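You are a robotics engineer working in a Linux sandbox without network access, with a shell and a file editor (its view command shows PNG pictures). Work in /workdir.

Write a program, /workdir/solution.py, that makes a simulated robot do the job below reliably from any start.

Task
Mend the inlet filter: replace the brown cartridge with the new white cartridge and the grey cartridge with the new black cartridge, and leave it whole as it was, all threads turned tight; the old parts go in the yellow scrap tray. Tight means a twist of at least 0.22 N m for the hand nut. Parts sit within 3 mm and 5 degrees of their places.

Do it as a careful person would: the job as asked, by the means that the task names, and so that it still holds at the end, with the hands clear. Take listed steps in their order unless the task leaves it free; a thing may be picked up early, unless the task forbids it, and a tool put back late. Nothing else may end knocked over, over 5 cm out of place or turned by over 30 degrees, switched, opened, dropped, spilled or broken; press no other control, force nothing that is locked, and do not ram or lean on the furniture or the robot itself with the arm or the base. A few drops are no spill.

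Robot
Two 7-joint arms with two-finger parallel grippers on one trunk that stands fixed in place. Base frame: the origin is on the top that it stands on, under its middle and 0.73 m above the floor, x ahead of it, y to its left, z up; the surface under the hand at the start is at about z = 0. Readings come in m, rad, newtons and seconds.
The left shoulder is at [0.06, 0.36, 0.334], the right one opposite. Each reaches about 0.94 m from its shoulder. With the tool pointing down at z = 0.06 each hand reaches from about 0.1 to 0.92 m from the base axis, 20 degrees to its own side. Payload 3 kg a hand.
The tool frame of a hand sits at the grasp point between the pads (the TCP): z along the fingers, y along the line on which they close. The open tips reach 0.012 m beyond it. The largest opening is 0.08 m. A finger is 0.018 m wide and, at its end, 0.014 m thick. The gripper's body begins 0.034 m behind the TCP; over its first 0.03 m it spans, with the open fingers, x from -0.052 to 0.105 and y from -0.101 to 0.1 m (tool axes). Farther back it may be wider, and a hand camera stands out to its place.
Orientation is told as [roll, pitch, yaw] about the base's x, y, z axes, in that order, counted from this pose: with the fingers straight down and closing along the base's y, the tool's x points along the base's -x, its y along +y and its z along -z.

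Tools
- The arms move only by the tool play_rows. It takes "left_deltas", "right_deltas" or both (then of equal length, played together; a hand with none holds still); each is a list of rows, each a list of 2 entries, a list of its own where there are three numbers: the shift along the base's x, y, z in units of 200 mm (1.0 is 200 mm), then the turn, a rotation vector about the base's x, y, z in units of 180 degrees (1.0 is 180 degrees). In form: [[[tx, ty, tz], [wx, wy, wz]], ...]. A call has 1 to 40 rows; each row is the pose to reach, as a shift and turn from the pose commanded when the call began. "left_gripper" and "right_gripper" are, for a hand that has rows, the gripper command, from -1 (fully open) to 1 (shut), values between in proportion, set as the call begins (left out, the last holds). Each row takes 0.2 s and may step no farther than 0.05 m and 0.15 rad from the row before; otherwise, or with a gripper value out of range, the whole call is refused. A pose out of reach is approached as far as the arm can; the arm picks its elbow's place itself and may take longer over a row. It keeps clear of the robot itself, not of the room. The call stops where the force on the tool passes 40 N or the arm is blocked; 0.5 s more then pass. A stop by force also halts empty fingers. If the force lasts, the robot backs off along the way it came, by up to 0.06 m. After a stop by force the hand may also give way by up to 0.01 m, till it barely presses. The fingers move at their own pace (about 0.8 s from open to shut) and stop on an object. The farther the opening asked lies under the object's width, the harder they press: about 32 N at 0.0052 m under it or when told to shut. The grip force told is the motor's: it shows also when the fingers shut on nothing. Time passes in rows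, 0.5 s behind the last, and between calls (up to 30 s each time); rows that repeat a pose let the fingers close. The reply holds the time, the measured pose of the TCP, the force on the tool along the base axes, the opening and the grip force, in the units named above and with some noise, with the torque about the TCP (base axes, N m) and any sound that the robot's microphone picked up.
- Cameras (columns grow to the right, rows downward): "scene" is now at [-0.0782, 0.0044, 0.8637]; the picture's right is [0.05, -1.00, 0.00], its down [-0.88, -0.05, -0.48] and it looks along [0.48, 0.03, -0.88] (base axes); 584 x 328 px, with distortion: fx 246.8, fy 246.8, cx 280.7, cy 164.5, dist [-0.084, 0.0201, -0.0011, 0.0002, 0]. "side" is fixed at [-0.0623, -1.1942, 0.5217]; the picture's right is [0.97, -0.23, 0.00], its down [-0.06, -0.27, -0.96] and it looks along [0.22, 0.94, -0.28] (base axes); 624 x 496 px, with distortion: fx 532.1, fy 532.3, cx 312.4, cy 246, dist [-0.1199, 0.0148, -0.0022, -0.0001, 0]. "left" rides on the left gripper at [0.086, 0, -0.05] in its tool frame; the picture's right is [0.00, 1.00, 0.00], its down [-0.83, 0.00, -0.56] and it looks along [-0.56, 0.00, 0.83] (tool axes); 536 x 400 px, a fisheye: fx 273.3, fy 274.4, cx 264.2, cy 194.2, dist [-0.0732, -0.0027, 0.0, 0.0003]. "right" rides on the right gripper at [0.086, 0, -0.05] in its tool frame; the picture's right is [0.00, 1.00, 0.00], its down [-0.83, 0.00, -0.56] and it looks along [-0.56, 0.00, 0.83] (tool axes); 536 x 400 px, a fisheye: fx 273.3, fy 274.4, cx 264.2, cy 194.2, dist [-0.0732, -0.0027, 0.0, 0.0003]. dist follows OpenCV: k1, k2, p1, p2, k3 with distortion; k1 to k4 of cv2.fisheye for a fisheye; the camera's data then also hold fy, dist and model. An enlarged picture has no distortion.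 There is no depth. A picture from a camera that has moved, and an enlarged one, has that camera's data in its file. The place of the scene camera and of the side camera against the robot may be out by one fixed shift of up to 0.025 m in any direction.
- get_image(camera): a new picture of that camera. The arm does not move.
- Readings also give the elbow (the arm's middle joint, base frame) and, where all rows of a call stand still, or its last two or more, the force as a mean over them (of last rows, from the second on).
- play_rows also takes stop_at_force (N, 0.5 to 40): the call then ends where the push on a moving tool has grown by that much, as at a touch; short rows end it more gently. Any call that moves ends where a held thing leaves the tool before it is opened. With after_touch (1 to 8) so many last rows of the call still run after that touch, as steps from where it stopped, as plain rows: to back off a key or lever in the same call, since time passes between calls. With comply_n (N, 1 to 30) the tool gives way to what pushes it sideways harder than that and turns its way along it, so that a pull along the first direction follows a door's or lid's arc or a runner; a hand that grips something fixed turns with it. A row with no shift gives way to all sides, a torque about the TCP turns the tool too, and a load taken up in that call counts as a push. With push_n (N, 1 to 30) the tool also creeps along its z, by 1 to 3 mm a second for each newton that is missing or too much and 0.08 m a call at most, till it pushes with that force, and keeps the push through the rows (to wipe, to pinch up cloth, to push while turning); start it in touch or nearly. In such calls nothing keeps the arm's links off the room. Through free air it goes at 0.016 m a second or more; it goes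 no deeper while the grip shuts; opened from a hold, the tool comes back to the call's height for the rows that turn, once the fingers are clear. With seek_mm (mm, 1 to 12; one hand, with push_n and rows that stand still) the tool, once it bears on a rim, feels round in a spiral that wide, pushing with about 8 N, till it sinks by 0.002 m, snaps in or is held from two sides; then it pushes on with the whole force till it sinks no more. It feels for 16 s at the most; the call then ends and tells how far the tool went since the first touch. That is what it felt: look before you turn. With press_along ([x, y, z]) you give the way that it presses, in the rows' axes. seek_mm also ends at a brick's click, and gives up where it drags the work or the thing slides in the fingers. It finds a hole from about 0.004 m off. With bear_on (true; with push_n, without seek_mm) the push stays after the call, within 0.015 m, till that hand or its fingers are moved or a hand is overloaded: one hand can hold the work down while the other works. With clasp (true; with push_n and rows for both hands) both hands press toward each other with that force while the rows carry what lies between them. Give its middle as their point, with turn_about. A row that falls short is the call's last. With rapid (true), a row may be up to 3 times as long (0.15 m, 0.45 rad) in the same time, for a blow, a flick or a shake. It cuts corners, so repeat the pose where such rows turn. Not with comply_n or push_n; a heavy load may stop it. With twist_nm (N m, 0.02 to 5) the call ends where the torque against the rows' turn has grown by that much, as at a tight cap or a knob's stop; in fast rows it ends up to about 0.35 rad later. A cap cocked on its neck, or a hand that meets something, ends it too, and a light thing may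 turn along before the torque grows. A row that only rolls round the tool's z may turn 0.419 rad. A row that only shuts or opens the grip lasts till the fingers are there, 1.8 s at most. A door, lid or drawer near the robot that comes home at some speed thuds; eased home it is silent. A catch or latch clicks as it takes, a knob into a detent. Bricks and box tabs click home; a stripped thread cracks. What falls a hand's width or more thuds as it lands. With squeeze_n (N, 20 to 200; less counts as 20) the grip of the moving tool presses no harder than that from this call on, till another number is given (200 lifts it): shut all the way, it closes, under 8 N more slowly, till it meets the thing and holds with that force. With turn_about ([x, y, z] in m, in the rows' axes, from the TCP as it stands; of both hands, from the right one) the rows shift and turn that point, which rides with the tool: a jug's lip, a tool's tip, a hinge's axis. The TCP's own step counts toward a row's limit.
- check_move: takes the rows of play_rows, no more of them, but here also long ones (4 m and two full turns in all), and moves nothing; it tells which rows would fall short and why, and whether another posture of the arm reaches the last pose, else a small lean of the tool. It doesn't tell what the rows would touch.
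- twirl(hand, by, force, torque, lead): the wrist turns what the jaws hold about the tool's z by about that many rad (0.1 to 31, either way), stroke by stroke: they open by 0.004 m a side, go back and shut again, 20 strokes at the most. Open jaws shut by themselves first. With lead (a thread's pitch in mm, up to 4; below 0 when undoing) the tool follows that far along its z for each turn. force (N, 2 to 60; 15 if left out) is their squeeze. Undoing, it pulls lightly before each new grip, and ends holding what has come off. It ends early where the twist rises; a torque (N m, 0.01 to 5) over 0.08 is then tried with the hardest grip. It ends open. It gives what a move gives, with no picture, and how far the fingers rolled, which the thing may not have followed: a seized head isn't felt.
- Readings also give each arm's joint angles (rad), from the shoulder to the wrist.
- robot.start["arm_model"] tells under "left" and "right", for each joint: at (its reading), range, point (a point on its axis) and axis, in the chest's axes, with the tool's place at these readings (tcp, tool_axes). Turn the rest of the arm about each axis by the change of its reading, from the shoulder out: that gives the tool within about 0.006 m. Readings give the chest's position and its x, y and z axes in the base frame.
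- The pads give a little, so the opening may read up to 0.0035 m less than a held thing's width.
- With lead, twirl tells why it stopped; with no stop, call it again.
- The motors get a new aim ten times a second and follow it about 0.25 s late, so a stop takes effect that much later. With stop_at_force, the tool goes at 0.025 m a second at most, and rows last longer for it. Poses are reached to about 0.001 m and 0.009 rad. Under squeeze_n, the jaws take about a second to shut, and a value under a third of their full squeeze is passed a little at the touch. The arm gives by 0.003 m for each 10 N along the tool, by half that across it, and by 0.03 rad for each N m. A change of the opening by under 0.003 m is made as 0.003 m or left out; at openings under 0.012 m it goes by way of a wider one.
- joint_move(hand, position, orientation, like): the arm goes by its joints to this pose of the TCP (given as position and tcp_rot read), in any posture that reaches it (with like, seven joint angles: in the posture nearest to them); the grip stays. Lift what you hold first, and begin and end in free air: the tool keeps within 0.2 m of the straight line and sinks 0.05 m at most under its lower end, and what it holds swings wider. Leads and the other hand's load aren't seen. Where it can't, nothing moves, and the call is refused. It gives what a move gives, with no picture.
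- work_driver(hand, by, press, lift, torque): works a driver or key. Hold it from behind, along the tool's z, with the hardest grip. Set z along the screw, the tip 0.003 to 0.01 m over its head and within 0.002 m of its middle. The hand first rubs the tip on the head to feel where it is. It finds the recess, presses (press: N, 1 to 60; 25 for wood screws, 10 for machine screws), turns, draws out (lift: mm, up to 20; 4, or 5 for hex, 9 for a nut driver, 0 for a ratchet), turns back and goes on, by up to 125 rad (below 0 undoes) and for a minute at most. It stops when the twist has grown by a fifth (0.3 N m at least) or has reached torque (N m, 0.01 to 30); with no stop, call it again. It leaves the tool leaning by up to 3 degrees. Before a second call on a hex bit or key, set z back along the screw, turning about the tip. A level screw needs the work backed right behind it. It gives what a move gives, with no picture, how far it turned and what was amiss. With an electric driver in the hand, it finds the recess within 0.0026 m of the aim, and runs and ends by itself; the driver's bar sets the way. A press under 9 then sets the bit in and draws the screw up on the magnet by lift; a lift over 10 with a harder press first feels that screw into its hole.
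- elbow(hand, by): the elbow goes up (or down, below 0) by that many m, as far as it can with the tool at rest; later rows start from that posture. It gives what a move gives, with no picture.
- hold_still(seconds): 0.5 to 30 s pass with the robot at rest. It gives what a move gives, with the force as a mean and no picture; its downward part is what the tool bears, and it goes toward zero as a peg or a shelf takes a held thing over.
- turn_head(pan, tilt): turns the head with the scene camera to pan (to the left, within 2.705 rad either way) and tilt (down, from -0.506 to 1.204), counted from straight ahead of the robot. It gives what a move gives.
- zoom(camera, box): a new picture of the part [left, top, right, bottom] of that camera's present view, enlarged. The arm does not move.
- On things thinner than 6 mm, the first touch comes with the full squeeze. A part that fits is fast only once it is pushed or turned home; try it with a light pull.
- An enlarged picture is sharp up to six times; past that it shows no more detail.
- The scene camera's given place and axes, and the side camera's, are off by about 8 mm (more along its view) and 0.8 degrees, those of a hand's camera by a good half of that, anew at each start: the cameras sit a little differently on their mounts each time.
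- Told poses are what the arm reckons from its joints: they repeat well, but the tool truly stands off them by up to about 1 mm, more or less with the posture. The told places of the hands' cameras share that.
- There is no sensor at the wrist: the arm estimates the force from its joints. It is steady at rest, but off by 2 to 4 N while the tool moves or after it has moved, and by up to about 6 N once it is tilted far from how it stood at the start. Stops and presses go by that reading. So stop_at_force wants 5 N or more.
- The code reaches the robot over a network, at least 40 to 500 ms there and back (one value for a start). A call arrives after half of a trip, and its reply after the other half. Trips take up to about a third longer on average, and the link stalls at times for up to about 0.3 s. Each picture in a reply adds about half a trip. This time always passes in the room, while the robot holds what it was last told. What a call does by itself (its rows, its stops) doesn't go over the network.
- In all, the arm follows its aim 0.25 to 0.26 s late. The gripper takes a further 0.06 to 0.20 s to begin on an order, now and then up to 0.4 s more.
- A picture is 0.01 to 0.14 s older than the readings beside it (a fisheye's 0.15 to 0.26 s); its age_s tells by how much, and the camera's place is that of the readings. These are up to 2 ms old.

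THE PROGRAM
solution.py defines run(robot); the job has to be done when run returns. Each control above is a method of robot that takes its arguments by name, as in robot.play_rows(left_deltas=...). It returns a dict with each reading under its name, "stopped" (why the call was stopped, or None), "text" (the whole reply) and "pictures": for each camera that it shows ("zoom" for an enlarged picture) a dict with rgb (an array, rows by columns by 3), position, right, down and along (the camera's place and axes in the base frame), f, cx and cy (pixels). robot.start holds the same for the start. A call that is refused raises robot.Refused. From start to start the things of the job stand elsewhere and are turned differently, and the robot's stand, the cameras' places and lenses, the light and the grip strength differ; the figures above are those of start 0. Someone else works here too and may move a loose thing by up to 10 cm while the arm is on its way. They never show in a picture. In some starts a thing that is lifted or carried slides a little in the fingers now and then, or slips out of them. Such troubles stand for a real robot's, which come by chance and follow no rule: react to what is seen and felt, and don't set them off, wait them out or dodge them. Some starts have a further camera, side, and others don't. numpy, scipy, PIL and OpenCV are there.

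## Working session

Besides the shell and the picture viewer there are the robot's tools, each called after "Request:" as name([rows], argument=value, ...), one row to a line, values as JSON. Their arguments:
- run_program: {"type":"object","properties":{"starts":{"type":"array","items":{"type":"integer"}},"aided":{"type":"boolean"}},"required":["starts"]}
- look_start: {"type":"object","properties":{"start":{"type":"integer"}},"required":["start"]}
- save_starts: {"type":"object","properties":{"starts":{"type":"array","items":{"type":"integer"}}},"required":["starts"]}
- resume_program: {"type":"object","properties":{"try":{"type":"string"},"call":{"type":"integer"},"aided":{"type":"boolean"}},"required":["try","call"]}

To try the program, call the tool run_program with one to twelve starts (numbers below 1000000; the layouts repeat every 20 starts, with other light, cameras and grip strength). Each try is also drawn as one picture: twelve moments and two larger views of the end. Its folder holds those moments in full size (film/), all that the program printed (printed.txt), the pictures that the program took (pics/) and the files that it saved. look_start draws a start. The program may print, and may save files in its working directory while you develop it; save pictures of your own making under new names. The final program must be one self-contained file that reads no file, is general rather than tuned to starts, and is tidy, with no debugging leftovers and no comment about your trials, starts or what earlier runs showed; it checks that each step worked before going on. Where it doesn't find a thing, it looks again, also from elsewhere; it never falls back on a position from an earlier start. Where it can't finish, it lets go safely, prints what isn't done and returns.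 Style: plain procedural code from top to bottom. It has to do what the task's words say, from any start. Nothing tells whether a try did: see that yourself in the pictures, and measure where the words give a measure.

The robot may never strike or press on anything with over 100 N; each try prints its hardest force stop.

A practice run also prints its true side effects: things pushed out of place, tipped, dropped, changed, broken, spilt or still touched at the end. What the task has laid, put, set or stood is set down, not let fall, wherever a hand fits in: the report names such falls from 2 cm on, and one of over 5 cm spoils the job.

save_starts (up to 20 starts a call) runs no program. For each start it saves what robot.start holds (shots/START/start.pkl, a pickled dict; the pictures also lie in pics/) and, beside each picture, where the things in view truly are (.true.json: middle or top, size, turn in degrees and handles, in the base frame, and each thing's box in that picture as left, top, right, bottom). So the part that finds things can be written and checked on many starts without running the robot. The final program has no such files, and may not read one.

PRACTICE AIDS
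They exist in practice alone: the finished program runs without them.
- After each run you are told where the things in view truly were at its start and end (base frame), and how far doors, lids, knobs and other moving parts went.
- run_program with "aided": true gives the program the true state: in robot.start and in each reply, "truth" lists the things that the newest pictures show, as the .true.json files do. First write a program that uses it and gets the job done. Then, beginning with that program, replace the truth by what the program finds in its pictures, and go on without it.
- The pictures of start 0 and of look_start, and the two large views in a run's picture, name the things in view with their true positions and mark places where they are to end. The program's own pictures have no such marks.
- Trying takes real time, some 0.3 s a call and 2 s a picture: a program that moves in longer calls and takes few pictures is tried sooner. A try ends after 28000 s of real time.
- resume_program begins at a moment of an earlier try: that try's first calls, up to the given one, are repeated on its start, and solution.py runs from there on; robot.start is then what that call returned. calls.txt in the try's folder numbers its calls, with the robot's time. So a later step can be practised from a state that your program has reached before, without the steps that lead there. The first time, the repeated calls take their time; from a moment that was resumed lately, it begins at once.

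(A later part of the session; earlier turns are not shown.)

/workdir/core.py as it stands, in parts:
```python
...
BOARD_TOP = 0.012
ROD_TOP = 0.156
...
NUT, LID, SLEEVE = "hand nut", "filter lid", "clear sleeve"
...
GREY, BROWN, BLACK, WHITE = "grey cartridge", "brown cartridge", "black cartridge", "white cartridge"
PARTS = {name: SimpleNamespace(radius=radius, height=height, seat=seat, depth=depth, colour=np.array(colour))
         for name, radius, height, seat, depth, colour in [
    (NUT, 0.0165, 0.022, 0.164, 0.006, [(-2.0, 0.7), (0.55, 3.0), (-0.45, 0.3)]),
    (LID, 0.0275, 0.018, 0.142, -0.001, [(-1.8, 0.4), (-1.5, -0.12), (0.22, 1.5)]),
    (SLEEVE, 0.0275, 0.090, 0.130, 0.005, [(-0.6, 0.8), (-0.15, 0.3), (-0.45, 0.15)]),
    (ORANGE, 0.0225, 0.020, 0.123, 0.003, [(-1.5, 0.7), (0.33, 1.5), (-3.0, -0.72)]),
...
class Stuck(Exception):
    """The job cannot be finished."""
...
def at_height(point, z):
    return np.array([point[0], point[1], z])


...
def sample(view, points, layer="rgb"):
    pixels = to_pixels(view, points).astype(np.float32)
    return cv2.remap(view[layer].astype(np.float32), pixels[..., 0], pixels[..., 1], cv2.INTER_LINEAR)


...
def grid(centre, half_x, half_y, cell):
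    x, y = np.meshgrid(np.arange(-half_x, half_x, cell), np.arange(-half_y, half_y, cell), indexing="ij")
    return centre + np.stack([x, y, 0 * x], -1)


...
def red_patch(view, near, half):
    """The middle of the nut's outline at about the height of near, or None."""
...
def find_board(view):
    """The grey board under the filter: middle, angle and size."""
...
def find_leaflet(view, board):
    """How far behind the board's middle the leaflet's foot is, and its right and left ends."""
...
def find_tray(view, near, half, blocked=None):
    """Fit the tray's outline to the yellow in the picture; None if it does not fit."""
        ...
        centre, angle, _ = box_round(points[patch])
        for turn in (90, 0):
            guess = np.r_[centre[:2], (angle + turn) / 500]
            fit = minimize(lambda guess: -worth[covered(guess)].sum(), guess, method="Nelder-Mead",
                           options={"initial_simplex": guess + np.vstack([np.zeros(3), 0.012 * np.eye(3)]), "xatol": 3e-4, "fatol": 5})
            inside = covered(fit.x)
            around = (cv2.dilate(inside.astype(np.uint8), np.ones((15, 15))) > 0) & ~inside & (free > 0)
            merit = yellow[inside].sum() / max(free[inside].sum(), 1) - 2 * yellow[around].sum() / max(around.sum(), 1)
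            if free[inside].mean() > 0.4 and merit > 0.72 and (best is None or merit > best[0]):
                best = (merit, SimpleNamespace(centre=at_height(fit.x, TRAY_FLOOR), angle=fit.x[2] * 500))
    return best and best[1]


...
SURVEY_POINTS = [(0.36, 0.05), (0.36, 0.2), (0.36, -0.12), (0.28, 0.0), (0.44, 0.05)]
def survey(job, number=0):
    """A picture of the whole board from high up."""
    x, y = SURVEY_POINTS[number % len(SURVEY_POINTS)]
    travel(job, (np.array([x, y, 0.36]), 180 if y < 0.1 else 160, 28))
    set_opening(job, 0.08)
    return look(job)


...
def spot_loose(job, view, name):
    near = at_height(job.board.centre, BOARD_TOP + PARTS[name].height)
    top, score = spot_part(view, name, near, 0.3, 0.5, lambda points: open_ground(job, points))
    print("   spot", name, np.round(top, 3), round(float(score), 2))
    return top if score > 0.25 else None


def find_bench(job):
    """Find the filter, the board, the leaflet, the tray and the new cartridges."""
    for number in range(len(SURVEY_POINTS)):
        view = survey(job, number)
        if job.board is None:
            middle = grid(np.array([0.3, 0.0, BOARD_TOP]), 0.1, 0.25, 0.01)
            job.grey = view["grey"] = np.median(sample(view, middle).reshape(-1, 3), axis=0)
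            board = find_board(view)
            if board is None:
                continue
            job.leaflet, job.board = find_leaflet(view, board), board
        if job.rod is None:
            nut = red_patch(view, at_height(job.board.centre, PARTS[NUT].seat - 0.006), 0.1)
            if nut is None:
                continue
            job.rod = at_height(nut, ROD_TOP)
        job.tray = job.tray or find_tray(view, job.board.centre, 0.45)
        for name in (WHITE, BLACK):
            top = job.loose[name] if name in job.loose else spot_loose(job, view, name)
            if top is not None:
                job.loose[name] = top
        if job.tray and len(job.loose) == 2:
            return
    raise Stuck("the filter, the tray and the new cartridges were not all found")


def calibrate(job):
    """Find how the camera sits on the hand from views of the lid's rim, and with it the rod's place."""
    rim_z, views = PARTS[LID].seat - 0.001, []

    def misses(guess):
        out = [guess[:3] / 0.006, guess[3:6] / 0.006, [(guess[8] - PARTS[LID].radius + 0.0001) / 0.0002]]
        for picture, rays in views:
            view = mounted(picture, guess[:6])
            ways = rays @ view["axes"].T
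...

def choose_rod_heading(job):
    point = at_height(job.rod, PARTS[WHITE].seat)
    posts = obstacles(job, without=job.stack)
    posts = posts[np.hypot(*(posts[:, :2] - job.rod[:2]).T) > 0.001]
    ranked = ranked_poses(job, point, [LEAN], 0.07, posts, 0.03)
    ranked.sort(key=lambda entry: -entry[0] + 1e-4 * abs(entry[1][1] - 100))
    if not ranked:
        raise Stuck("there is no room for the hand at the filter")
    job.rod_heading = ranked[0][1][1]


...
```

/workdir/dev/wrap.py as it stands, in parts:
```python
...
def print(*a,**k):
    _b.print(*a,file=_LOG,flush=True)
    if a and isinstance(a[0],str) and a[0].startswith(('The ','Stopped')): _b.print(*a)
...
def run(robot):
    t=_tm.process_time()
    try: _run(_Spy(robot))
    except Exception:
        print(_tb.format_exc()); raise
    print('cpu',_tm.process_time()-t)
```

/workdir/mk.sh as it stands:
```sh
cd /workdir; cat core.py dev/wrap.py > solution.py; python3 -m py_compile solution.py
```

```bash
cd /workdir && rm -rf runs/018_start* && python3 - <<'E'
s=open('core.py').read()
old=s[s.index("def find_bench("):s.index("def calibrate(")]
s=s.replace(old,'''def note_board(job, view):
    board = find_board(view)
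    if board is not None:
        job.leaflet, job.board = find_leaflet(view, board), board
    return board is not None


def find_filter(job):
    """Find the board and, by its red nut, the filter."""
    for number in range(len(SURVEY_POINTS)):
        view = survey(job, number)
        middle = grid(np.array([0.3, 0.0, BOARD_TOP]), 0.1, 0.25, 0.01)
        job.grey = view["grey"] = np.median(sample(view, middle).reshape(-1, 3), axis=0)
        nut = red_patch(view, at_height(job.board.centre, PARTS[NUT].seat - 0.006), 0.1) if note_board(job, view) else None
        if nut is not None:
            job.rod = at_height(nut, ROD_TOP)
            return
    raise Stuck("the filter was not found")


def find_supplies(job):
    """Find the tray and the new cartridges."""
    for number in range(len(SURVEY_POINTS)):
        view = survey(job, number)
        if number == 0:
            note_board(job, view)
        job.tray = job.tray or find_tray(view, job.board.centre, 0.45)
        for name in (WHITE, BLACK):
            top = job.loose[name] if name in job.loose else spot_loose(job, view, name)
            if top is not None:
                job.loose[name] = top
        if job.tray and len(job.loose) == 2:
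            return
    raise Stuck("the tray and the new cartridges were not all found")


''')
old=s[s.index("        find_bench(job)\n"):s.index("        choose_rod_heading(job)\n")]
s=s.replace(old,'''        find_filter(job)
        calibrate(job)
        find_supplies(job)
        print("   bench", job.board, job.leaflet, job.rod, job.tray)
''')
s=s.replace("if free[inside].mean() > 0.4 and merit","if free[inside].sum() > 0.4 * inside.sum() and merit")
open('core.py','w').write(s)
s=open('dev/wrap.py').read()
s=s.replace("        print(_tb.format_exc()); raise","        print(_tb.format_exc()); _b.print('CRASH',_tb.format_exc()[-200:])")
open('dev/wrap.py','w').write(s)
E
sh mk.sh
```

```text
(no output)
```

Request:
run_program(starts=[3], aided=true)

```text
start 3: the program ran to its end; ended at 959 s after 271 calls; force stops 0; side effects: none; picture: runs/019_start3/film.png
truly, at the start (base frame, m): white cartridge middle [0.347, 0.226, 0.023], turned 160.0 degrees; black cartridge middle [0.386, 0.034, 0.023], turned 67.0 degrees; strainer disc middle [0.272, -0.025, 0.097], turned -90.0 degrees; orange cartridge middle [0.272, -0.025, 0.113], turned -90.0 degrees; clear sleeve middle [0.272, -0.025, 0.085], turned -90.0 degrees; filter lid middle [0.272, -0.025, 0.133], turned -90.0 degrees; hand nut middle [0.272, -0.025, 0.153], turned -90.0 degrees; brown cartridge middle [0.272, -0.025, 0.057], turned -90.0 degrees; grey cartridge middle [0.272, -0.025, 0.079], turned -90.0 degrees; scrap tray top [0.342, -0.245, 0.016], turned -90.0 degrees; filter leaflet middle [0.544, -0.06, 0.133], turned -90.0 degrees; pink handkerchief middle [0.853, 0.102, 0.071], its own corners [[0.737, 0.031, 0.071], [0.918, -0.014, 0.071], [0.964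, 0.169, 0.071], [0.782, 0.213, 0.071]], 100% lying open; blue handkerchief middle [0.801, 0.353, 0.071], its own corners [[0.741, 0.231, 0.071], [0.918, 0.29, 0.071], [0.86, 0.469, 0.071], [0.683, 0.41, 0.071]], 100% lying open
truly, at the end (base frame, m): white cartridge middle [0.272, -0.025, 0.057], turned 93.0 degrees; black cartridge middle [0.272, -0.024, 0.079], turned -14.0 degrees; strainer disc middle [0.272, -0.025, 0.096], turned -86.0 degrees; orange cartridge middle [0.272, -0.025, 0.113], turned -86.0 degrees; clear sleeve middle [0.272, -0.024, 0.085], turned -85.0 degrees; filter lid middle [0.272, -0.024, 0.133], turned -87.0 degrees; hand nut middle [0.272, -0.025, 0.153], turned -123.0 degrees; brown cartridge middle [0.34, -0.285, 0.027], turned -150.0 degrees; grey cartridge middle [0.344, -0.214, 0.027], turned 16.0 degrees; scrap tray top [0.342, -0.245, 0.016], turned -90.0 degrees; filter head middle [0.272, -0.025, 0.084], turned -89.0 degrees; filter leaflet middle [0.544, -0.06, 0.133], turned -90.0 degrees; grey work board middle [0.272, -0.025, 0.011], turned -90.0 degrees
The filter is mended.
```

Request:
run_program(starts=[0,4,5,6,7,8,9,10], aided=true)

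```text
start 0: the program ran to its end; ended at 918 s after 277 calls; force stops 0; side effects: none; picture: runs/020_start0/film.png
truly, at the start (base frame, m): white cartridge middle [0.449, -0.009, 0.023], turned -8.0 degrees; black cartridge middle [0.403, 0.244, 0.023], turned -107.0 degrees; strainer disc middle [0.322, -0.025, 0.097], turned -90.0 degrees; orange cartridge middle [0.322, -0.025, 0.113], turned -90.0 degrees; clear sleeve middle [0.322, -0.025, 0.085], turned -90.0 degrees; filter lid middle [0.322, -0.025, 0.133], turned -90.0 degrees; hand nut middle [0.322, -0.025, 0.153], turned -90.0 degrees; brown cartridge middle [0.322, -0.025, 0.057], turned -90.0 degrees; grey cartridge middle [0.322, -0.025, 0.079], turned -90.0 degrees; scrap tray top [0.392, -0.245, 0.016], turned -90.0 degrees; filter leaflet middle [0.594, -0.015, 0.133], turned -89.0 degrees; yellow scrap tray middle [0.392, -0.245, 0.023], turned -90.0 degrees
truly, at the end (base frame, m): white cartridge middle [0.322, -0.024, 0.057], turned 10.0 degrees; black cartridge middle [0.322, -0.024, 0.079], turned -48.0 degrees; strainer disc middle [0.323, -0.025, 0.096], turned -86.0 degrees; orange cartridge middle [0.322, -0.024, 0.113], turned -85.0 degrees; clear sleeve middle [0.322, -0.025, 0.085], turned -80.0 degrees; filter lid middle [0.322, -0.025, 0.133], turned -88.0 degrees; hand nut middle [0.322, -0.025, 0.153], turned -126.0 degrees; brown cartridge middle [0.39, -0.279, 0.027], turned 19.0 degrees; grey cartridge middle [0.387, -0.215, 0.027], turned -93.0 degrees; scrap tray top [0.392, -0.245, 0.016], turned -90.0 degrees; filter head middle [0.322, -0.025, 0.084], turned -91.0 degrees; grey work board middle [0.322, -0.025, 0.011], turned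 -90.0 degrees; filter leaflet middle [0.594, -0.015, 0.133], turned -89.0 degrees
The filter is mended.

start 4: the program ran to its end; ended at 346 s after 75 calls; force stops 0; side effects: wf mineral is still touched; picture: runs/020_start4/film.png
truly, at the start (base frame, m): white cartridge middle [0.393, 0.237, 0.023], turned 48.0 degrees; black cartridge middle [0.296, 0.245, 0.023], turned -26.0 degrees; strainer disc middle [0.322, 0.025, 0.097], turned -90.0 degrees; orange cartridge middle [0.322, 0.025, 0.113], turned -90.0 degrees; clear sleeve middle [0.322, 0.025, 0.085], turned -90.0 degrees; filter lid middle [0.322, 0.025, 0.133], turned -90.0 degrees; hand nut middle [0.322, 0.025, 0.153], turned -90.0 degrees; brown cartridge middle [0.322, 0.025, 0.057], turned -90.0 degrees; grey cartridge middle [0.322, 0.025, 0.079], turned -90.0 degrees; scrap tray top [0.392, -0.195, 0.016], turned -90.0 degrees; filter leaflet middle [0.589, 0.053, 0.133], turned -90.0 degrees; yellow scrap tray middle [0.392, -0.195, 0.023], turned -90.0 degrees; filter head middle [0.322, 0.025, 0.084], turned -90.0 degrees; small yellow t-shirt middle [0.407, 0.529, 0.028], its own corners (two of the hem, then the upper outer ends) [[0.344, 0.547, 0.002], [0.373, 0.46, 0.002], [0.403, 0.433, 0.001], [0.363, 0.611, 0.001]], the middle of its top edge [0.507, 0.508, 0.002], 20% lying open; grey work board middle [0.322, 0.025, 0.011], turned -90.0 degrees
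truly, at the end (base frame, m): white cartridge middle [0.393, 0.237, 0.023], turned 48.0 degrees; black cartridge middle [0.296, 0.245, 0.023], turned -26.0 degrees; strainer disc middle [0.323, 0.024, 0.097], turned -91.0 degrees; orange cartridge middle [0.225, 0.158, 0.061], turned -107.0 degrees; clear sleeve middle [0.247, 0.311, 0.057], turned -27.0 degrees; filter lid middle [0.226, -0.206, 0.021], turned -19.0 degrees; hand nut middle [0.25, -0.077, 0.023], turned -125.0 degrees; brown cartridge middle [0.323, 0.025, 0.057], turned -89.0 degrees; grey cartridge middle [0.323, 0.025, 0.079], turned -89.0 degrees; scrap tray top [0.392, -0.195, 0.016], turned -90.0 degrees; filter head middle [0.322, 0.025, 0.084], turned -90.0 degrees; grey work board middle [0.322, 0.025, 0.011], turned -90.0 degrees; teal gift box inner wall middle [0.116, 0.125, -0.239], turned to -0.0 degrees (shut 90.0, open 0.0); filter leaflet middle [0.589, 0.053, 0.133], turned -90.0 degrees; yellow scrap tray middle [0.392, -0.195, 0.023], turned -90.0 degrees; small yellow t-shirt middle [0.407, 0.529, 0.028], its own corners (two of the hem, then the upper outer ends) [[0.344, 0.547, 0.002], [0.373, 0.46, 0.002], [0.403, 0.433, 0.001], [0.363, 0.611, 0.001]], the middle of its top edge [0.507, 0.508, 0.002], 20% lying open
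truly, parts that move: teal gift box inner wall turns from 90 (shut) to 0 (open) degrees: -0 at the start, -0 to -0 on the way, -0 at the end
The orange cartridge: something is in the way on the board. Trying again.
Stopped: something is in the way on the board. Not done: orange cartridge to the board.

start 5: the program ran to its end; ended at 1144 s after 329 calls; force stops 0; side effects: none; picture: runs/020_start5/film.png
truly, at the start (base frame, m): white cartridge middle [0.383, 0.255, 0.023], turned 147.0 degrees; black cartridge middle [0.275, 0.081, 0.023], turned -130.0 degrees; strainer disc middle [0.272, -0.025, 0.097], turned -90.0 degrees; orange cartridge middle [0.272, -0.025, 0.113], turned -90.0 degrees; clear sleeve middle [0.272, -0.025, 0.085], turned -90.0 degrees; filter lid middle [0.272, -0.025, 0.133], turned -90.0 degrees; hand nut middle [0.272, -0.025, 0.153], turned -90.0 degrees; brown cartridge middle [0.272, -0.025, 0.057], turned -90.0 degrees; grey cartridge middle [0.272, -0.025, 0.079], turned -90.0 degrees; scrap tray top [0.342, -0.245, 0.016], turned -90.0 degrees; filter leaflet middle [0.538, -0.072, 0.133], turned -87.0 degrees; blue handkerchief middle [0.801, 0.353, 0.071], its own corners [[0.741, 0.231, 0.071], [0.918, 0.29, 0.071], [0.86, 0.469, 0.071], [0.683, 0.41, 0.071]], 100% lying open; yellow scrap tray middle [0.342, -0.245, 0.023], turned -90.0 degrees; pink handkerchief middle [0.853, 0.102, 0.071], its own corners [[0.737, 0.031, 0.071], [0.918, -0.014, 0.071], [0.964, 0.169, 0.071], [0.782, 0.213, 0.071]], 100% lying open; small yellow t-shirt middle [0.357, 0.479, 0.028], its own corners (two of the hem, then the upper outer ends) [[0.294, 0.497, 0.002], [0.323, 0.41, 0.002], [0.353, 0.383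, 0.001], [0.313, 0.561, 0.001]], the middle of its top edge [0.457, 0.458, 0.002], 20% lying open
truly, at the end (base frame, m): white cartridge middle [0.272, -0.026, 0.057], turned 157.0 degrees; black cartridge middle [0.272, -0.026, 0.079], turned -178.0 degrees; strainer disc middle [0.272, -0.025, 0.096], turned -85.0 degrees; orange cartridge middle [0.272, -0.026, 0.113], turned -90.0 degrees; clear sleeve middle [0.272, -0.025, 0.085], turned -88.0 degrees; filter lid middle [0.272, -0.025, 0.133], turned 164.0 degrees; hand nut middle [0.272, -0.025, 0.153], turned 52.0 degrees; brown cartridge middle [0.338, -0.284, 0.027], turned -146.0 degrees; grey cartridge middle [0.345, -0.213, 0.027], turned -20.0 degrees; scrap tray top [0.342, -0.245, 0.016], turned -90.0 degrees; filter head middle [0.272, -0.025, 0.084], turned -89.0 degrees; filter leaflet middle [0.538, -0.072, 0.133], turned -87.0 degrees; grey work board middle [0.272, -0.025, 0.011], turned -90.0 degrees
The strainer disc: it does not go on the rod. Trying again.
The filter lid: it left the fingers. Trying again.
The filter is mended.

start 6: the program ran to its end; ended at 919 s after 277 calls; force stops 0; side effects: none; picture: runs/020_start6/film.png
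truly, at the start (base frame, m): white cartridge middle [0.406, 0.07, 0.023], turned 160.0 degrees; black cartridge middle [0.341, 0.295, 0.023], turned -135.0 degrees; strainer disc middle [0.322, 0.025, 0.097], turned -90.0 degrees; orange cartridge middle [0.322, 0.025, 0.113], turned -90.0 degrees; clear sleeve middle [0.322, 0.025, 0.085], turned -90.0 degrees; filter lid middle [0.322, 0.025, 0.133], turned -90.0 degrees; hand nut middle [0.322, 0.025, 0.153], turned -90.0 degrees; brown cartridge middle [0.322, 0.025, 0.057], turned -90.0 degrees; grey cartridge middle [0.322, 0.025, 0.079], turned -90.0 degrees; scrap tray top [0.392, -0.195, 0.016], turned -90.0 degrees; filter leaflet middle [0.597, 0.023, 0.133], turned -90.0 degrees; yellow scrap tray middle [0.392, -0.195, 0.023], turned -90.0 degrees; blue handkerchief middle [0.851, 0.403, 0.071], its own corners [[0.791, 0.281, 0.071], [0.968, 0.34, 0.071], [0.91, 0.519, 0.071], [0.733, 0.46, 0.071]], 100% lying open
truly, at the end (base frame, m): white cartridge middle [0.322, 0.024, 0.057], turned -29.0 degrees; black cartridge middle [0.322, 0.024, 0.079], turned -166.0 degrees; strainer disc middle [0.322, 0.024, 0.096], turned -88.0 degrees; orange cartridge middle [0.322, 0.024, 0.113], turned -85.0 degrees; clear sleeve middle [0.322, 0.024, 0.085], turned -87.0 degrees; filter lid middle [0.322, 0.024, 0.133], turned -89.0 degrees; hand nut middle [0.322, 0.025, 0.153], turned 147.0 degrees; brown cartridge middle [0.391, -0.23, 0.027], turned -151.0 degrees; grey cartridge middle [0.394, -0.164, 0.027], turned 9.0 degrees; scrap tray top [0.392, -0.195, 0.016], turned -90.0 degrees; filter head middle [0.322, 0.025, 0.084], turned -90.0 degrees; grey work board middle [0.322, 0.025, 0.011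], turned -90.0 degrees; filter leaflet middle [0.597, 0.023, 0.133], turned -90.0 degrees; yellow scrap tray middle [0.392, -0.195, 0.023], turned -90.0 degrees
truly, parts that move: teal gift box front wall turns from 90 (shut) to 0 (open) degrees: -0 at the start, -0 to -0 on the way, -0 at the end; teal gift box left front ear turns from 90 (shut) to 0 (open) degrees: -0 at the start, -0 to -0 on the way, -0 at the end; teal gift box wall top turns from 90 (shut) to 0 (open) degrees: -0 at the start, -0 to -0 on the way, -0 at the end; teal gift box inner wall turns from 90 (shut) to 0 (open) degrees: -0 at the start, -0 to -0 on the way, -0 at the end; teal gift box right front ear turns from 90 (shut) to 0 (open) degrees: -0 at the start, -0 to -0 on the way, -0 at the end
The filter is mended.

start 7: the program ran to its end; ended at 592 s after 171 calls; force stops 0; side effects: wf head is still touched; picture: runs/020_start7/film.png
truly, at the start (base frame, m): white cartridge middle [0.398, 0.086, 0.023], turned -106.0 degrees; black cartridge middle [0.238, 0.131, 0.023], turned 142.0 degrees; strainer disc middle [0.272, 0.025, 0.097], turned -90.0 degrees; orange cartridge middle [0.272, 0.025, 0.113], turned -90.0 degrees; clear sleeve middle [0.272, 0.025, 0.085], turned -90.0 degrees; filter lid middle [0.272, 0.025, 0.133], turned -90.0 degrees; hand nut middle [0.272, 0.025, 0.153], turned -90.0 degrees; brown cartridge middle [0.272, 0.025, 0.057], turned -90.0 degrees; grey cartridge middle [0.272, 0.025, 0.079], turned -90.0 degrees; scrap tray top [0.342, -0.195, 0.016], turned -90.0 degrees; filter leaflet middle [0.541, -0.009, 0.133], turned -90.0 degrees; filter head middle [0.272, 0.025, 0.084], turned -90.0 degrees
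truly, at the end (base frame, m): white cartridge middle [0.368, 0.157, 0.023], turned -126.0 degrees; black cartridge middle [0.238, 0.131, 0.023], turned 142.0 degrees; strainer disc middle [0.341, 0.337, 0.018], turned -85.0 degrees; orange cartridge middle [0.178, -0.207, 0.022], turned -16.0 degrees; clear sleeve middle [0.174, 0.179, 0.057], turned -75.0 degrees; filter lid middle [0.229, 0.215, 0.021], turned 0.0 degrees; hand nut middle [0.202, -0.078, 0.023], turned -111.0 degrees; brown cartridge middle [0.342, -0.233, 0.027], turned -136.0 degrees; grey cartridge middle [0.341, -0.161, 0.027], turned 26.0 degrees; scrap tray top [0.342, -0.195, 0.016], turned -90.0 degrees; filter head middle [0.272, 0.025, 0.084], turned -90.0 degrees; grey work board middle [0.272, 0.025, 0.01], turned -90.0 degrees; filter leaflet middle [0.541, -0.009, 0.133], turned -90.0 degrees; yellow scrap tray middle [0.342, -0.195, 0.023], turned -90.0 degrees; small yellow t-shirt middle [0.357, 0.529, 0.028], its own corners (two of the hem, then the upper outer ends) [[0.294, 0.547, 0.002], [0.323, 0.46, 0.002], [0.353, 0.433, 0.001], [0.313, 0.611, 0.001]], the middle of its top edge [0.457, 0.508, 0.002], 20% lying open
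The white cartridge: stopped in row 15 (left hand): the arm was blocked (hand on something outside); the commanded pose is now the measured one. Trying again.
The white cartridge: stopped in row 15 (left hand): the arm was blocked (hand on something outside); the commanded pose is now the measured one. Trying again.
The white cartridge: stopped in row 15 (left hand): the arm was blocked; the commanded pose is now the measured one. Trying again.
The white cartridge: stopped in row 15 (left hand): the arm was blocked; the commanded pose is now the measured one. Trying again.
The white cartridge: stopped in row 15 (left hand): the arm was blocked; the commanded pose is now the measured one. Trying again.
Stopped: stopped in row 1 (left hand): the arm was blocked; the commanded pose is now the measured one. Not done: white cartridge to the rod.

start 8: the program ran to its end; ended at 889 s after 271 calls; force stops 0; side effects: none; picture: runs/020_start8/film.png
truly, at the start (base frame, m): white cartridge middle [0.312, 0.132, 0.023], turned -53.0 degrees; black cartridge middle [0.438, 0.325, 0.023], turned -162.0 degrees; strainer disc middle [0.322, 0.025, 0.097], turned -90.0 degrees; orange cartridge middle [0.322, 0.025, 0.113], turned -90.0 degrees; clear sleeve middle [0.322, 0.025, 0.085], turned -90.0 degrees; filter lid middle [0.322, 0.025, 0.133], turned -90.0 degrees; hand nut middle [0.322, 0.025, 0.153], turned -90.0 degrees; brown cartridge middle [0.322, 0.025, 0.057], turned -90.0 degrees; grey cartridge middle [0.322, 0.025, 0.079], turned -90.0 degrees; scrap tray top [0.392, -0.195, 0.016], turned -90.0 degrees; filter leaflet middle [0.582, 0.054, 0.133], turned -90.0 degrees; yellow scrap tray middle [0.392, -0.195, 0.023],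 turned -90.0 degrees; small yellow t-shirt middle [0.407, 0.529, 0.028], its own corners (two of the hem, then the upper outer ends) [[0.344, 0.547, 0.002], [0.373, 0.46, 0.002], [0.403, 0.433, 0.001], [0.363, 0.611, 0.001]], the middle of its top edge [0.507, 0.508, 0.002], 20% lying open; blue handkerchief middle [0.851, 0.403, 0.071], its own corners [[0.791, 0.281, 0.071], [0.968, 0.34, 0.071], [0.91, 0.519, 0.071], [0.733, 0.46, 0.071]], 100% lying open; filter head middle [0.322, 0.025, 0.084], turned -90.0 degrees
truly, at the end (base frame, m): white cartridge middle [0.322, 0.025, 0.057], turned -173.0 degrees; black cartridge middle [0.321, 0.024, 0.079], turned -113.0 degrees; strainer disc middle [0.322, 0.025, 0.096], turned -89.0 degrees; orange cartridge middle [0.322, 0.025, 0.113], turned -48.0 degrees; clear sleeve middle [0.322, 0.025, 0.085], turned -87.0 degrees; filter lid middle [0.322, 0.025, 0.133], turned -88.0 degrees; hand nut middle [0.322, 0.025, 0.153], turned -133.0 degrees; brown cartridge middle [0.387, -0.164, 0.027], turned -150.0 degrees; grey cartridge middle [0.386, -0.229, 0.027], turned -176.0 degrees; scrap tray top [0.392, -0.195, 0.016], turned -90.0 degrees; filter head middle [0.322, 0.025, 0.084], turned -89.0 degrees; filter leaflet middle [0.582, 0.054, 0.133], turned -90.0 degrees; grey work board middle [0.322, 0.025, 0.011], turned -90.0 degrees; yellow scrap tray middle [0.392, -0.195, 0.023], turned -90.0 degrees
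truly, parts that move: teal gift box front wall turns from 90 (shut) to 0 (open) degrees: -0 at the start, -0 to -0 on the way, -0 at the end; teal gift box right front ear turns from 90 (shut) to 0 (open) degrees: -0 at the start, -0 to -0 on the way, -0 at the end; teal gift box wall top turns from 90 (shut) to 0 (open) degrees: -0 at the start, -0 to -0 on the way, -0 at the end; teal gift box left front ear turns from 90 (shut) to 0 (open) degrees: -0 at the start, -0 to -0 on the way, -0 at the end; teal gift box inner wall turns from 90 (shut) to 0 (open) degrees: -0 at the start, -0 to -0 on the way, -0 at the end
The filter is mended.

start 9: the program ran to its end; ended at 1009 s after 308 calls; force stops 0; side effects: none; picture: runs/020_start9/film.png
truly, at the start (base frame, m): white cartridge middle [0.347, 0.289, 0.023], turned 57.0 degrees; black cartridge middle [0.368, -0.004, 0.023], turned -91.0 degrees; strainer disc middle [0.272, -0.025, 0.097], turned -90.0 degrees; orange cartridge middle [0.272, -0.025, 0.113], turned -90.0 degrees; clear sleeve middle [0.272, -0.025, 0.085], turned -90.0 degrees; filter lid middle [0.272, -0.025, 0.133], turned -90.0 degrees; hand nut middle [0.272, -0.025, 0.153], turned -90.0 degrees; brown cartridge middle [0.272, -0.025, 0.057], turned -90.0 degrees; grey cartridge middle [0.272, -0.025, 0.079], turned -90.0 degrees; scrap tray top [0.342, -0.245, 0.016], turned -90.0 degrees; filter leaflet middle [0.542, -0.025, 0.133], turned -90.0 degrees; yellow scrap tray middle [0.342, -0.245, 0.023], turned -90.0 degrees; small yellow t-shirt middle [0.357, 0.479, 0.028], its own corners (two of the hem, then the upper outer ends) [[0.294, 0.497, 0.002], [0.323, 0.41, 0.002], [0.353, 0.383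, 0.001], [0.313, 0.561, 0.001]], the middle of its top edge [0.457, 0.458, 0.002], 20% lying open; blue handkerchief middle [0.801, 0.353, 0.071], its own corners [[0.741, 0.231, 0.071], [0.918, 0.29, 0.071], [0.86, 0.469, 0.071], [0.683, 0.41, 0.071]], 100% lying open
truly, at the end (base frame, m): white cartridge middle [0.272, -0.024, 0.057], turned 47.0 degrees; black cartridge middle [0.272, -0.024, 0.079], turned -100.0 degrees; strainer disc middle [0.272, -0.025, 0.096], turned -97.0 degrees; orange cartridge middle [0.272, -0.025, 0.113], turned -86.0 degrees; clear sleeve middle [0.272, -0.025, 0.085], turned -85.0 degrees; filter lid middle [0.273, -0.025, 0.133], turned -85.0 degrees; hand nut middle [0.272, -0.025, 0.153], turned -123.0 degrees; brown cartridge middle [0.337, -0.283, 0.027], turned -148.0 degrees; grey cartridge middle [0.341, -0.214, 0.027], turned 18.0 degrees; scrap tray top [0.342, -0.245, 0.016], turned -90.0 degrees; filter leaflet middle [0.542, -0.025, 0.133], turned -90.0 degrees; filter head middle [0.272, -0.025, 0.084], turned -89.0 degrees; grey work board middle [0.272, -0.025, 0.011], turned -90.0 degrees
truly, parts that move: teal gift box inner wall turns from 90 (shut) to 0 (open) degrees: -0 at the start, -0 to -0 on the way, -0 at the end
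The filter lid: it does not go on the rod. Trying again.
The filter is mended.

start 10: the program ran to its end; ended at 966 s after 280 calls; force stops 0; side effects: none; picture: runs/020_start10/film.png
truly, at the start (base frame, m): white cartridge middle [0.295, 0.221, 0.023], turned -46.0 degrees; black cartridge middle [0.377, 0.051, 0.023], turned -160.0 degrees; strainer disc middle [0.272, -0.025, 0.097], turned -90.0 degrees; orange cartridge middle [0.272, -0.025, 0.113], turned -90.0 degrees; clear sleeve middle [0.272, -0.025, 0.085], turned -90.0 degrees; filter lid middle [0.272, -0.025, 0.133], turned -90.0 degrees; hand nut middle [0.272, -0.025, 0.153], turned -90.0 degrees; brown cartridge middle [0.272, -0.025, 0.057], turned -90.0 degrees; grey cartridge middle [0.272, -0.025, 0.079], turned -90.0 degrees; scrap tray top [0.342, -0.245, 0.016], turned -90.0 degrees; filter leaflet middle [0.54, -0.042, 0.133], turned -87.0 degrees; yellow scrap tray middle [0.342, -0.245, 0.023], turned -90.0 degrees; filter head middle [0.272, -0.025, 0.084], turned -90.0 degrees; grey work board middle [0.272, -0.025, 0.011], turned -90.0 degrees
truly, at the end (base frame, m): white cartridge middle [0.271, -0.025, 0.057], turned -64.0 degrees; black cartridge middle [0.272, -0.024, 0.079], turned -120.0 degrees; strainer disc middle [0.272, -0.025, 0.096], turned -67.0 degrees; orange cartridge middle [0.272, -0.025, 0.113], turned -27.0 degrees; clear sleeve middle [0.272, -0.024, 0.085], turned -89.0 degrees; filter lid middle [0.273, -0.025, 0.133], turned -149.0 degrees; hand nut middle [0.272, -0.025, 0.153], turned -53.0 degrees; brown cartridge middle [0.338, -0.285, 0.027], turned -155.0 degrees; grey cartridge middle [0.344, -0.213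, 0.027], turned 18.0 degrees; scrap tray top [0.342, -0.245, 0.016], turned -90.0 degrees; filter head middle [0.272, -0.025, 0.084], turned -91.0 degrees; filter leaflet middle [0.54, -0.042, 0.133], turned -87.0 degrees; grey work board middle [0.272, -0.025, 0.011], turned -90.0 degrees
The filter is mended.
```

```bash
cd /workdir && f(){ sed -n "/$2/,/$3/p" runs/020_start$1/log.txt | sed 's/np.float64//g; s/the force on the tool changed by as much as was asked; the commanded pose now.* \([0-9]*\.[0-9]\) \[/force \1 [/; s/stop in play<//; s/<transfer<run//; s/stopped in row//; s/(left hand)//' | grep -v "picture by in_hand" | cut -c1-170 | head -$4; echo; }; f 4 "STEP orange" "cpu" 16; f 7 "STEP white" "cpu" 24; f 5 "STEP strainer disc rod" "STEP orange" 34 | grep -v "stop\|feel_to"; f 5 "STEP filter lid rod" "STEP hand" 24
```

```text
STEP orange cartridge board 314.4
      #61 picture by look_at_rod
        true clear sleeve [247. 311.  57.   0.] was [246. 311.  82.   0.]
   rod orange cartridge [322.3  24.1 155. ] 5.06 0.82 top [0.8 0.4] 22.35 0.75 1.0
   grip orange cartridge 327.0 [0.3228, 0.0243, 0.1204] 0.0432 37.0
   park orange cartridge [0.225 0.156 0.029] (90, (50.0))
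        true held [ 2.   0.  -6.5] tilt 0
   in hand orange cartridge [ 1.22 -0.24] -0.02 0.82 0.0432 36.9
      #69 feel_to<set_down:  4 : force 337.9 [0.2251, 0.156, 0.0423] [-1.0, 2.1, 0.9] 0.0432
The orange cartridge: something is in the way on the board. Trying again.
   park orange cartridge [0.225 0.156 0.029] (90, (50.0))
        true held [ 1.5  0.  -6.7] tilt 1
   in hand orange cartridge [ 0.99 -0.26] -0.13 0.85 0.0432 37.4
      #74 feel_to<set_down<recover<transfer:  3 : force 344.3 [0.2249, 0.1557, 0.0491] [-1.0, -1.7, -1.3] 0.0432
Stopped: something is in the way on the board. Not done: orange cartridge to the board.
cpu 7.164897557

STEP white cartridge rod 462.0
      #115 picture by locate
   pick white cartridge [0.3978 0.0858 0.033 ] (170, 0)
      #120 picture by pick_up
   grip white cartridge 487.6 [0.3978, 0.086, 0.0331] 0.044 31.9
   park white cartridge [0.367 0.157 0.033] (150, (0.0))
      #131 picture by locate
        true white cartridge [368. 157.  23.   0.] was [398.  86.  23.   0.]
        true filter lid [229. 216.  21.   0.] was [294. 207.  21.   0.]
   pick white cartridge [0.3676 0.1566 0.033 ] (50, 50)
      #133 move<travel<pick_up<transfer:  15 : the arm was blocked (hand on something outside); the commanded pose is now the  512.9 [0.3678, 0.1568, 0.0773] [-0.4, -1.1,
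The white cartridge:  15 : the arm was blocked (hand on something outside); the commanded pose is now the measured one. Trying again.
      #137 picture by look_at_rod
   rod white cartridge [271.2  23.8 155. ] 4.71 0.87 top [-0.2 -2.2] 24.32 0.43 0.0
      #140 picture by locate
   pick white cartridge [0.3674 0.1567 0.033 ] (50, 50)
      #142 move<travel<pick_up<transfer:  15 : the arm was blocked (hand on something outside); the commanded pose is now the  531.9 [0.3685, 0.1563, 0.0769] [1.2, -1.4, 
The white cartridge:  15 : the arm was blocked (hand on something outside); the commanded pose is now the measured one. Trying again.
      #146 picture by look_at_rod
   rod white cartridge [271.1  23.7 155. ] 4.72 0.87 top [-2.2 -0.5] 24.19 0.33 0.0
      #149 picture by locate
   pick white cartridge [0.3675 0.1568 0.033 ] (50, 50)
      #151 move<travel<pick_up<transfer:  15 : the arm was blocked; the commanded pose is now the measured one 550.8 [0.3678, 0.1568, 0.0778] [0.4, -1.4, 0.2] 0.08
The white cartridge:  15 : the arm was blocked; the commanded pose is now the measured one. Trying again.

STEP strainer disc rod 617.7
      #175 picture by locate
   pick strainer disc [0.3205 0.1567 0.027 ] (200, 50)
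      #179 picture by pick_up
   grip strainer disc 641.9 [0.3204, 0.157, 0.0275] 0.0429 32.7
        true held [ -1.5  -0.8 -15.5] tilt 1
   in hand strainer disc [-1.36  0.26] -1.47 0.76 0.0426 31.6
   left 57.1 [1.6, -1.4, 1.2]
   left 5.6 [1.4, -1.3, 2.5]
   left 5.4 [1.2, -1.9, 2.9]
   left 5.3 [1.3, -0.3, 1.2]
   left 5.1 [1.4, -1.3, 1.8]
   left 4.8 [0.8, 2.4, 1.6]
The strainer disc: it does not go on the rod. Trying again.
   park strainer disc [0.296 0.106 0.028] (230, (50.0))
        true held [ -1.9   0.4 -14.4] tilt 1
   in hand strainer disc [-0.5   1.13] -1.2 0.64 0.0426 32.1
      #208 picture by look_at_rod
        true strainer disc [298. 107.  19.   0.] was [298. 106.  38.   1.]
   rod strainer disc [272.1 -26.4 155. ] 5.2 0.98 top [-0.8 -0.8] 22.51 0.91 0.0
      #211 picture by locate
   pick strainer disc [0.2977 0.1061 0.027 ] (230, 50)
      #215 picture by pick_up
   grip strainer disc 725.2 [0.2977, 0.1062, 0.0275] 0.0429 33.7
        true held [-0.8 -0.  -9.6] tilt 0
   in hand strainer disc [-1.34 -0.03] -0.32 0.68 0.0429 33.1
   left 0.0 [0.8, -0.8, 2.3]

STEP filter lid rod 826.4
      #270 picture by locate
   pick filter lid [0.1987 0.1827 0.031 ] (130, 50)
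      #274 picture by pick_up
   grip filter lid 844.8 [0.1976, 0.1836, 0.0309] 0.0541 32.7
      #279 move<travel<put_on<transfer:  14 : the held thing left the tool; the commanded pose is now the measured one 850.1 [0.2478, 0.0411, 0.1863] [-0.3, -0.5, 1.4] 0.
      #279 ['heard: thud']
The filter lid: it left the fingers. Trying again.
      #283 picture by look_at_rod
        true filter lid [226.  98.  21.   0.] was [198. 184.  21.   0.]
   rod filter lid [272.3 -26.7 155. ] 5.12 0.67 top [ 2.5 -1. ] 27.68 0.4 0.04
      #287 picture by survey
   spot filter lid [0.225 0.098 0.03 ] 0.96
      #289 picture by locate
   pick filter lid [0.2251 0.0979 0.031 ] (210, 50)
      #293 picture by pick_up
   grip filter lid 885.6 [0.2257, 0.098, 0.031] 0.0538 32.8
        true held [ -0.7  -0.6 -10.2] tilt 0
   in hand filter lid [-0.87  0.48] -0.41 0.75 0.0538 32.8
   left 0.0 [1.5, 0.1, 1.7]
      #305 picture by look_at_rod
        true filter lid [272. -25. 133.   0.] was [273. -27. 177.   0.]
   rod filter lid [272.1 -26.5 155. ] 5.42 0.89 top [0.2 0.1] 27.2 0.88 1.0
STEP hand nut rod 905.2
```

```bash
cd /workdir && f(){ sed -n "/$2/,/$3/p" runs/020_start$1/log.txt | sed 's/np.float64//g; s/the force on the tool changed by as much as was asked; the commanded pose now.* \([0-9]*\.[0-9]\) \[/force \1 [/; s/stop in play<//; s/<transfer<run//; s/stopped in row//; s/(left hand)//' | grep -v "picture by" | cut -c1-130 | head -$4; echo; }; f 9 "STEP filter lid rod" "STEP hand" 22 | grep -v "#"; for s in 0 5 6 8 9 10; do echo -n "s$s: "; grep -E "^   left|STEP.*rod" runs/020_start$s/log.txt | awk '{if($1=="STEP") printf " %s:",substr($2 $3,1,7); else printf " %s",$2}'; echo; done; for s in 0 4 5 6 7 8 9 10; do echo -n "s$s: "; grep -B1 "   in hand" runs/020_start$s/log.txt | grep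 -v "^--" | paste - - | sed 's/[][]/ /g' | awk '{if($7>2 || $3*$3>4 || $4*$4>2) printf "(%s %s %s t%s %s) ", $3,$4,$5,$7,$10}'; echo; done
```

```text
STEP filter lid rod 692.7
   pick filter lid [0.1989 0.1326 0.031 ] (150, 50)
   grip filter lid 709.2 [0.1983, 0.1323, 0.0309] 0.053 30.9
        true held [ -0.6   0.2 -14.6] tilt 2
   in hand filter lid [0.34 0.44] -1.91 0.7 0.0525 30.0
   left 21.9 [0.8, 2.7, 3.5]
   left 21.7 [1.2, 0.9, 3.7]
   left 4.6 [2.5, 2.6, 1.6]
   left 4.2 [1.7, 2.9, 4.9]
   left 3.8 [1.2, 2.5, 4.8]
   left 3.9 [1.5, 5.9, 4.5]
The filter lid: it does not go on the rod. Trying again.
   park filter lid [0.199 0.133 0.031] (150, (50.0))
        true held [ -0.9   0.9 -14.9] tilt 1
   in hand filter lid [0.07 0.67] -1.59 0.73 0.0525 29.5

s0:  whiteca: 94.7 94.2 94.0 0.0 blackca: 0.0 straine: 0.0 orangec: 0.0 clearsl: 0.0 filterl: 16.5 0.0 handnut:
s5:  whiteca: 95.3 0.0 blackca: 72.2 71.9 0.0 straine: 57.1 5.6 5.4 5.3 5.1 4.8 0.0 orangec: 37.9 0.0 clearsl: 0.0 filterl: 0.0 handnut:
s6:  whiteca: 0.0 blackca: 0.0 straine: 0.0 orangec: 0.0 clearsl: 0.0 filterl: 0.0 handnut:
s8:  whiteca: 0.0 blackca: 0.0 straine: 0.0 orangec: 0.0 clearsl: 0.0 filterl: 0.0 handnut:
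s9:  whiteca: 0.0 blackca: 72.2 0.0 straine: 0.0 orangec: 0.0 clearsl: 27.2 0.0 filterl: 21.9 21.7 4.6 4.2 3.8 3.9 0.0 handnut:
s10:  whiteca: 0.0 blackca: 0.0 straine: 0.0 orangec: 0.0 clearsl: 0.0 filterl: 16.3 0.0 handnut:
s0: (0.8 0.4 -9.8 t3 filter) (head 320. -19. t5. -25.) 
s4: (2.1 0.4 -39.7 t0 clear) 
s5: (-0. 0.1 -10.4 t5 filter) 
s6: (0.6 0.6 -9.5 t4 filter) 
s7: 
s8: 
s9: (0.5 -0.1 -9.6 t3 filter) (2.2 0.2 -9.1 t0 strainer) 
s10: (-0.9 0.1 -10.1 t7 filter) 
```

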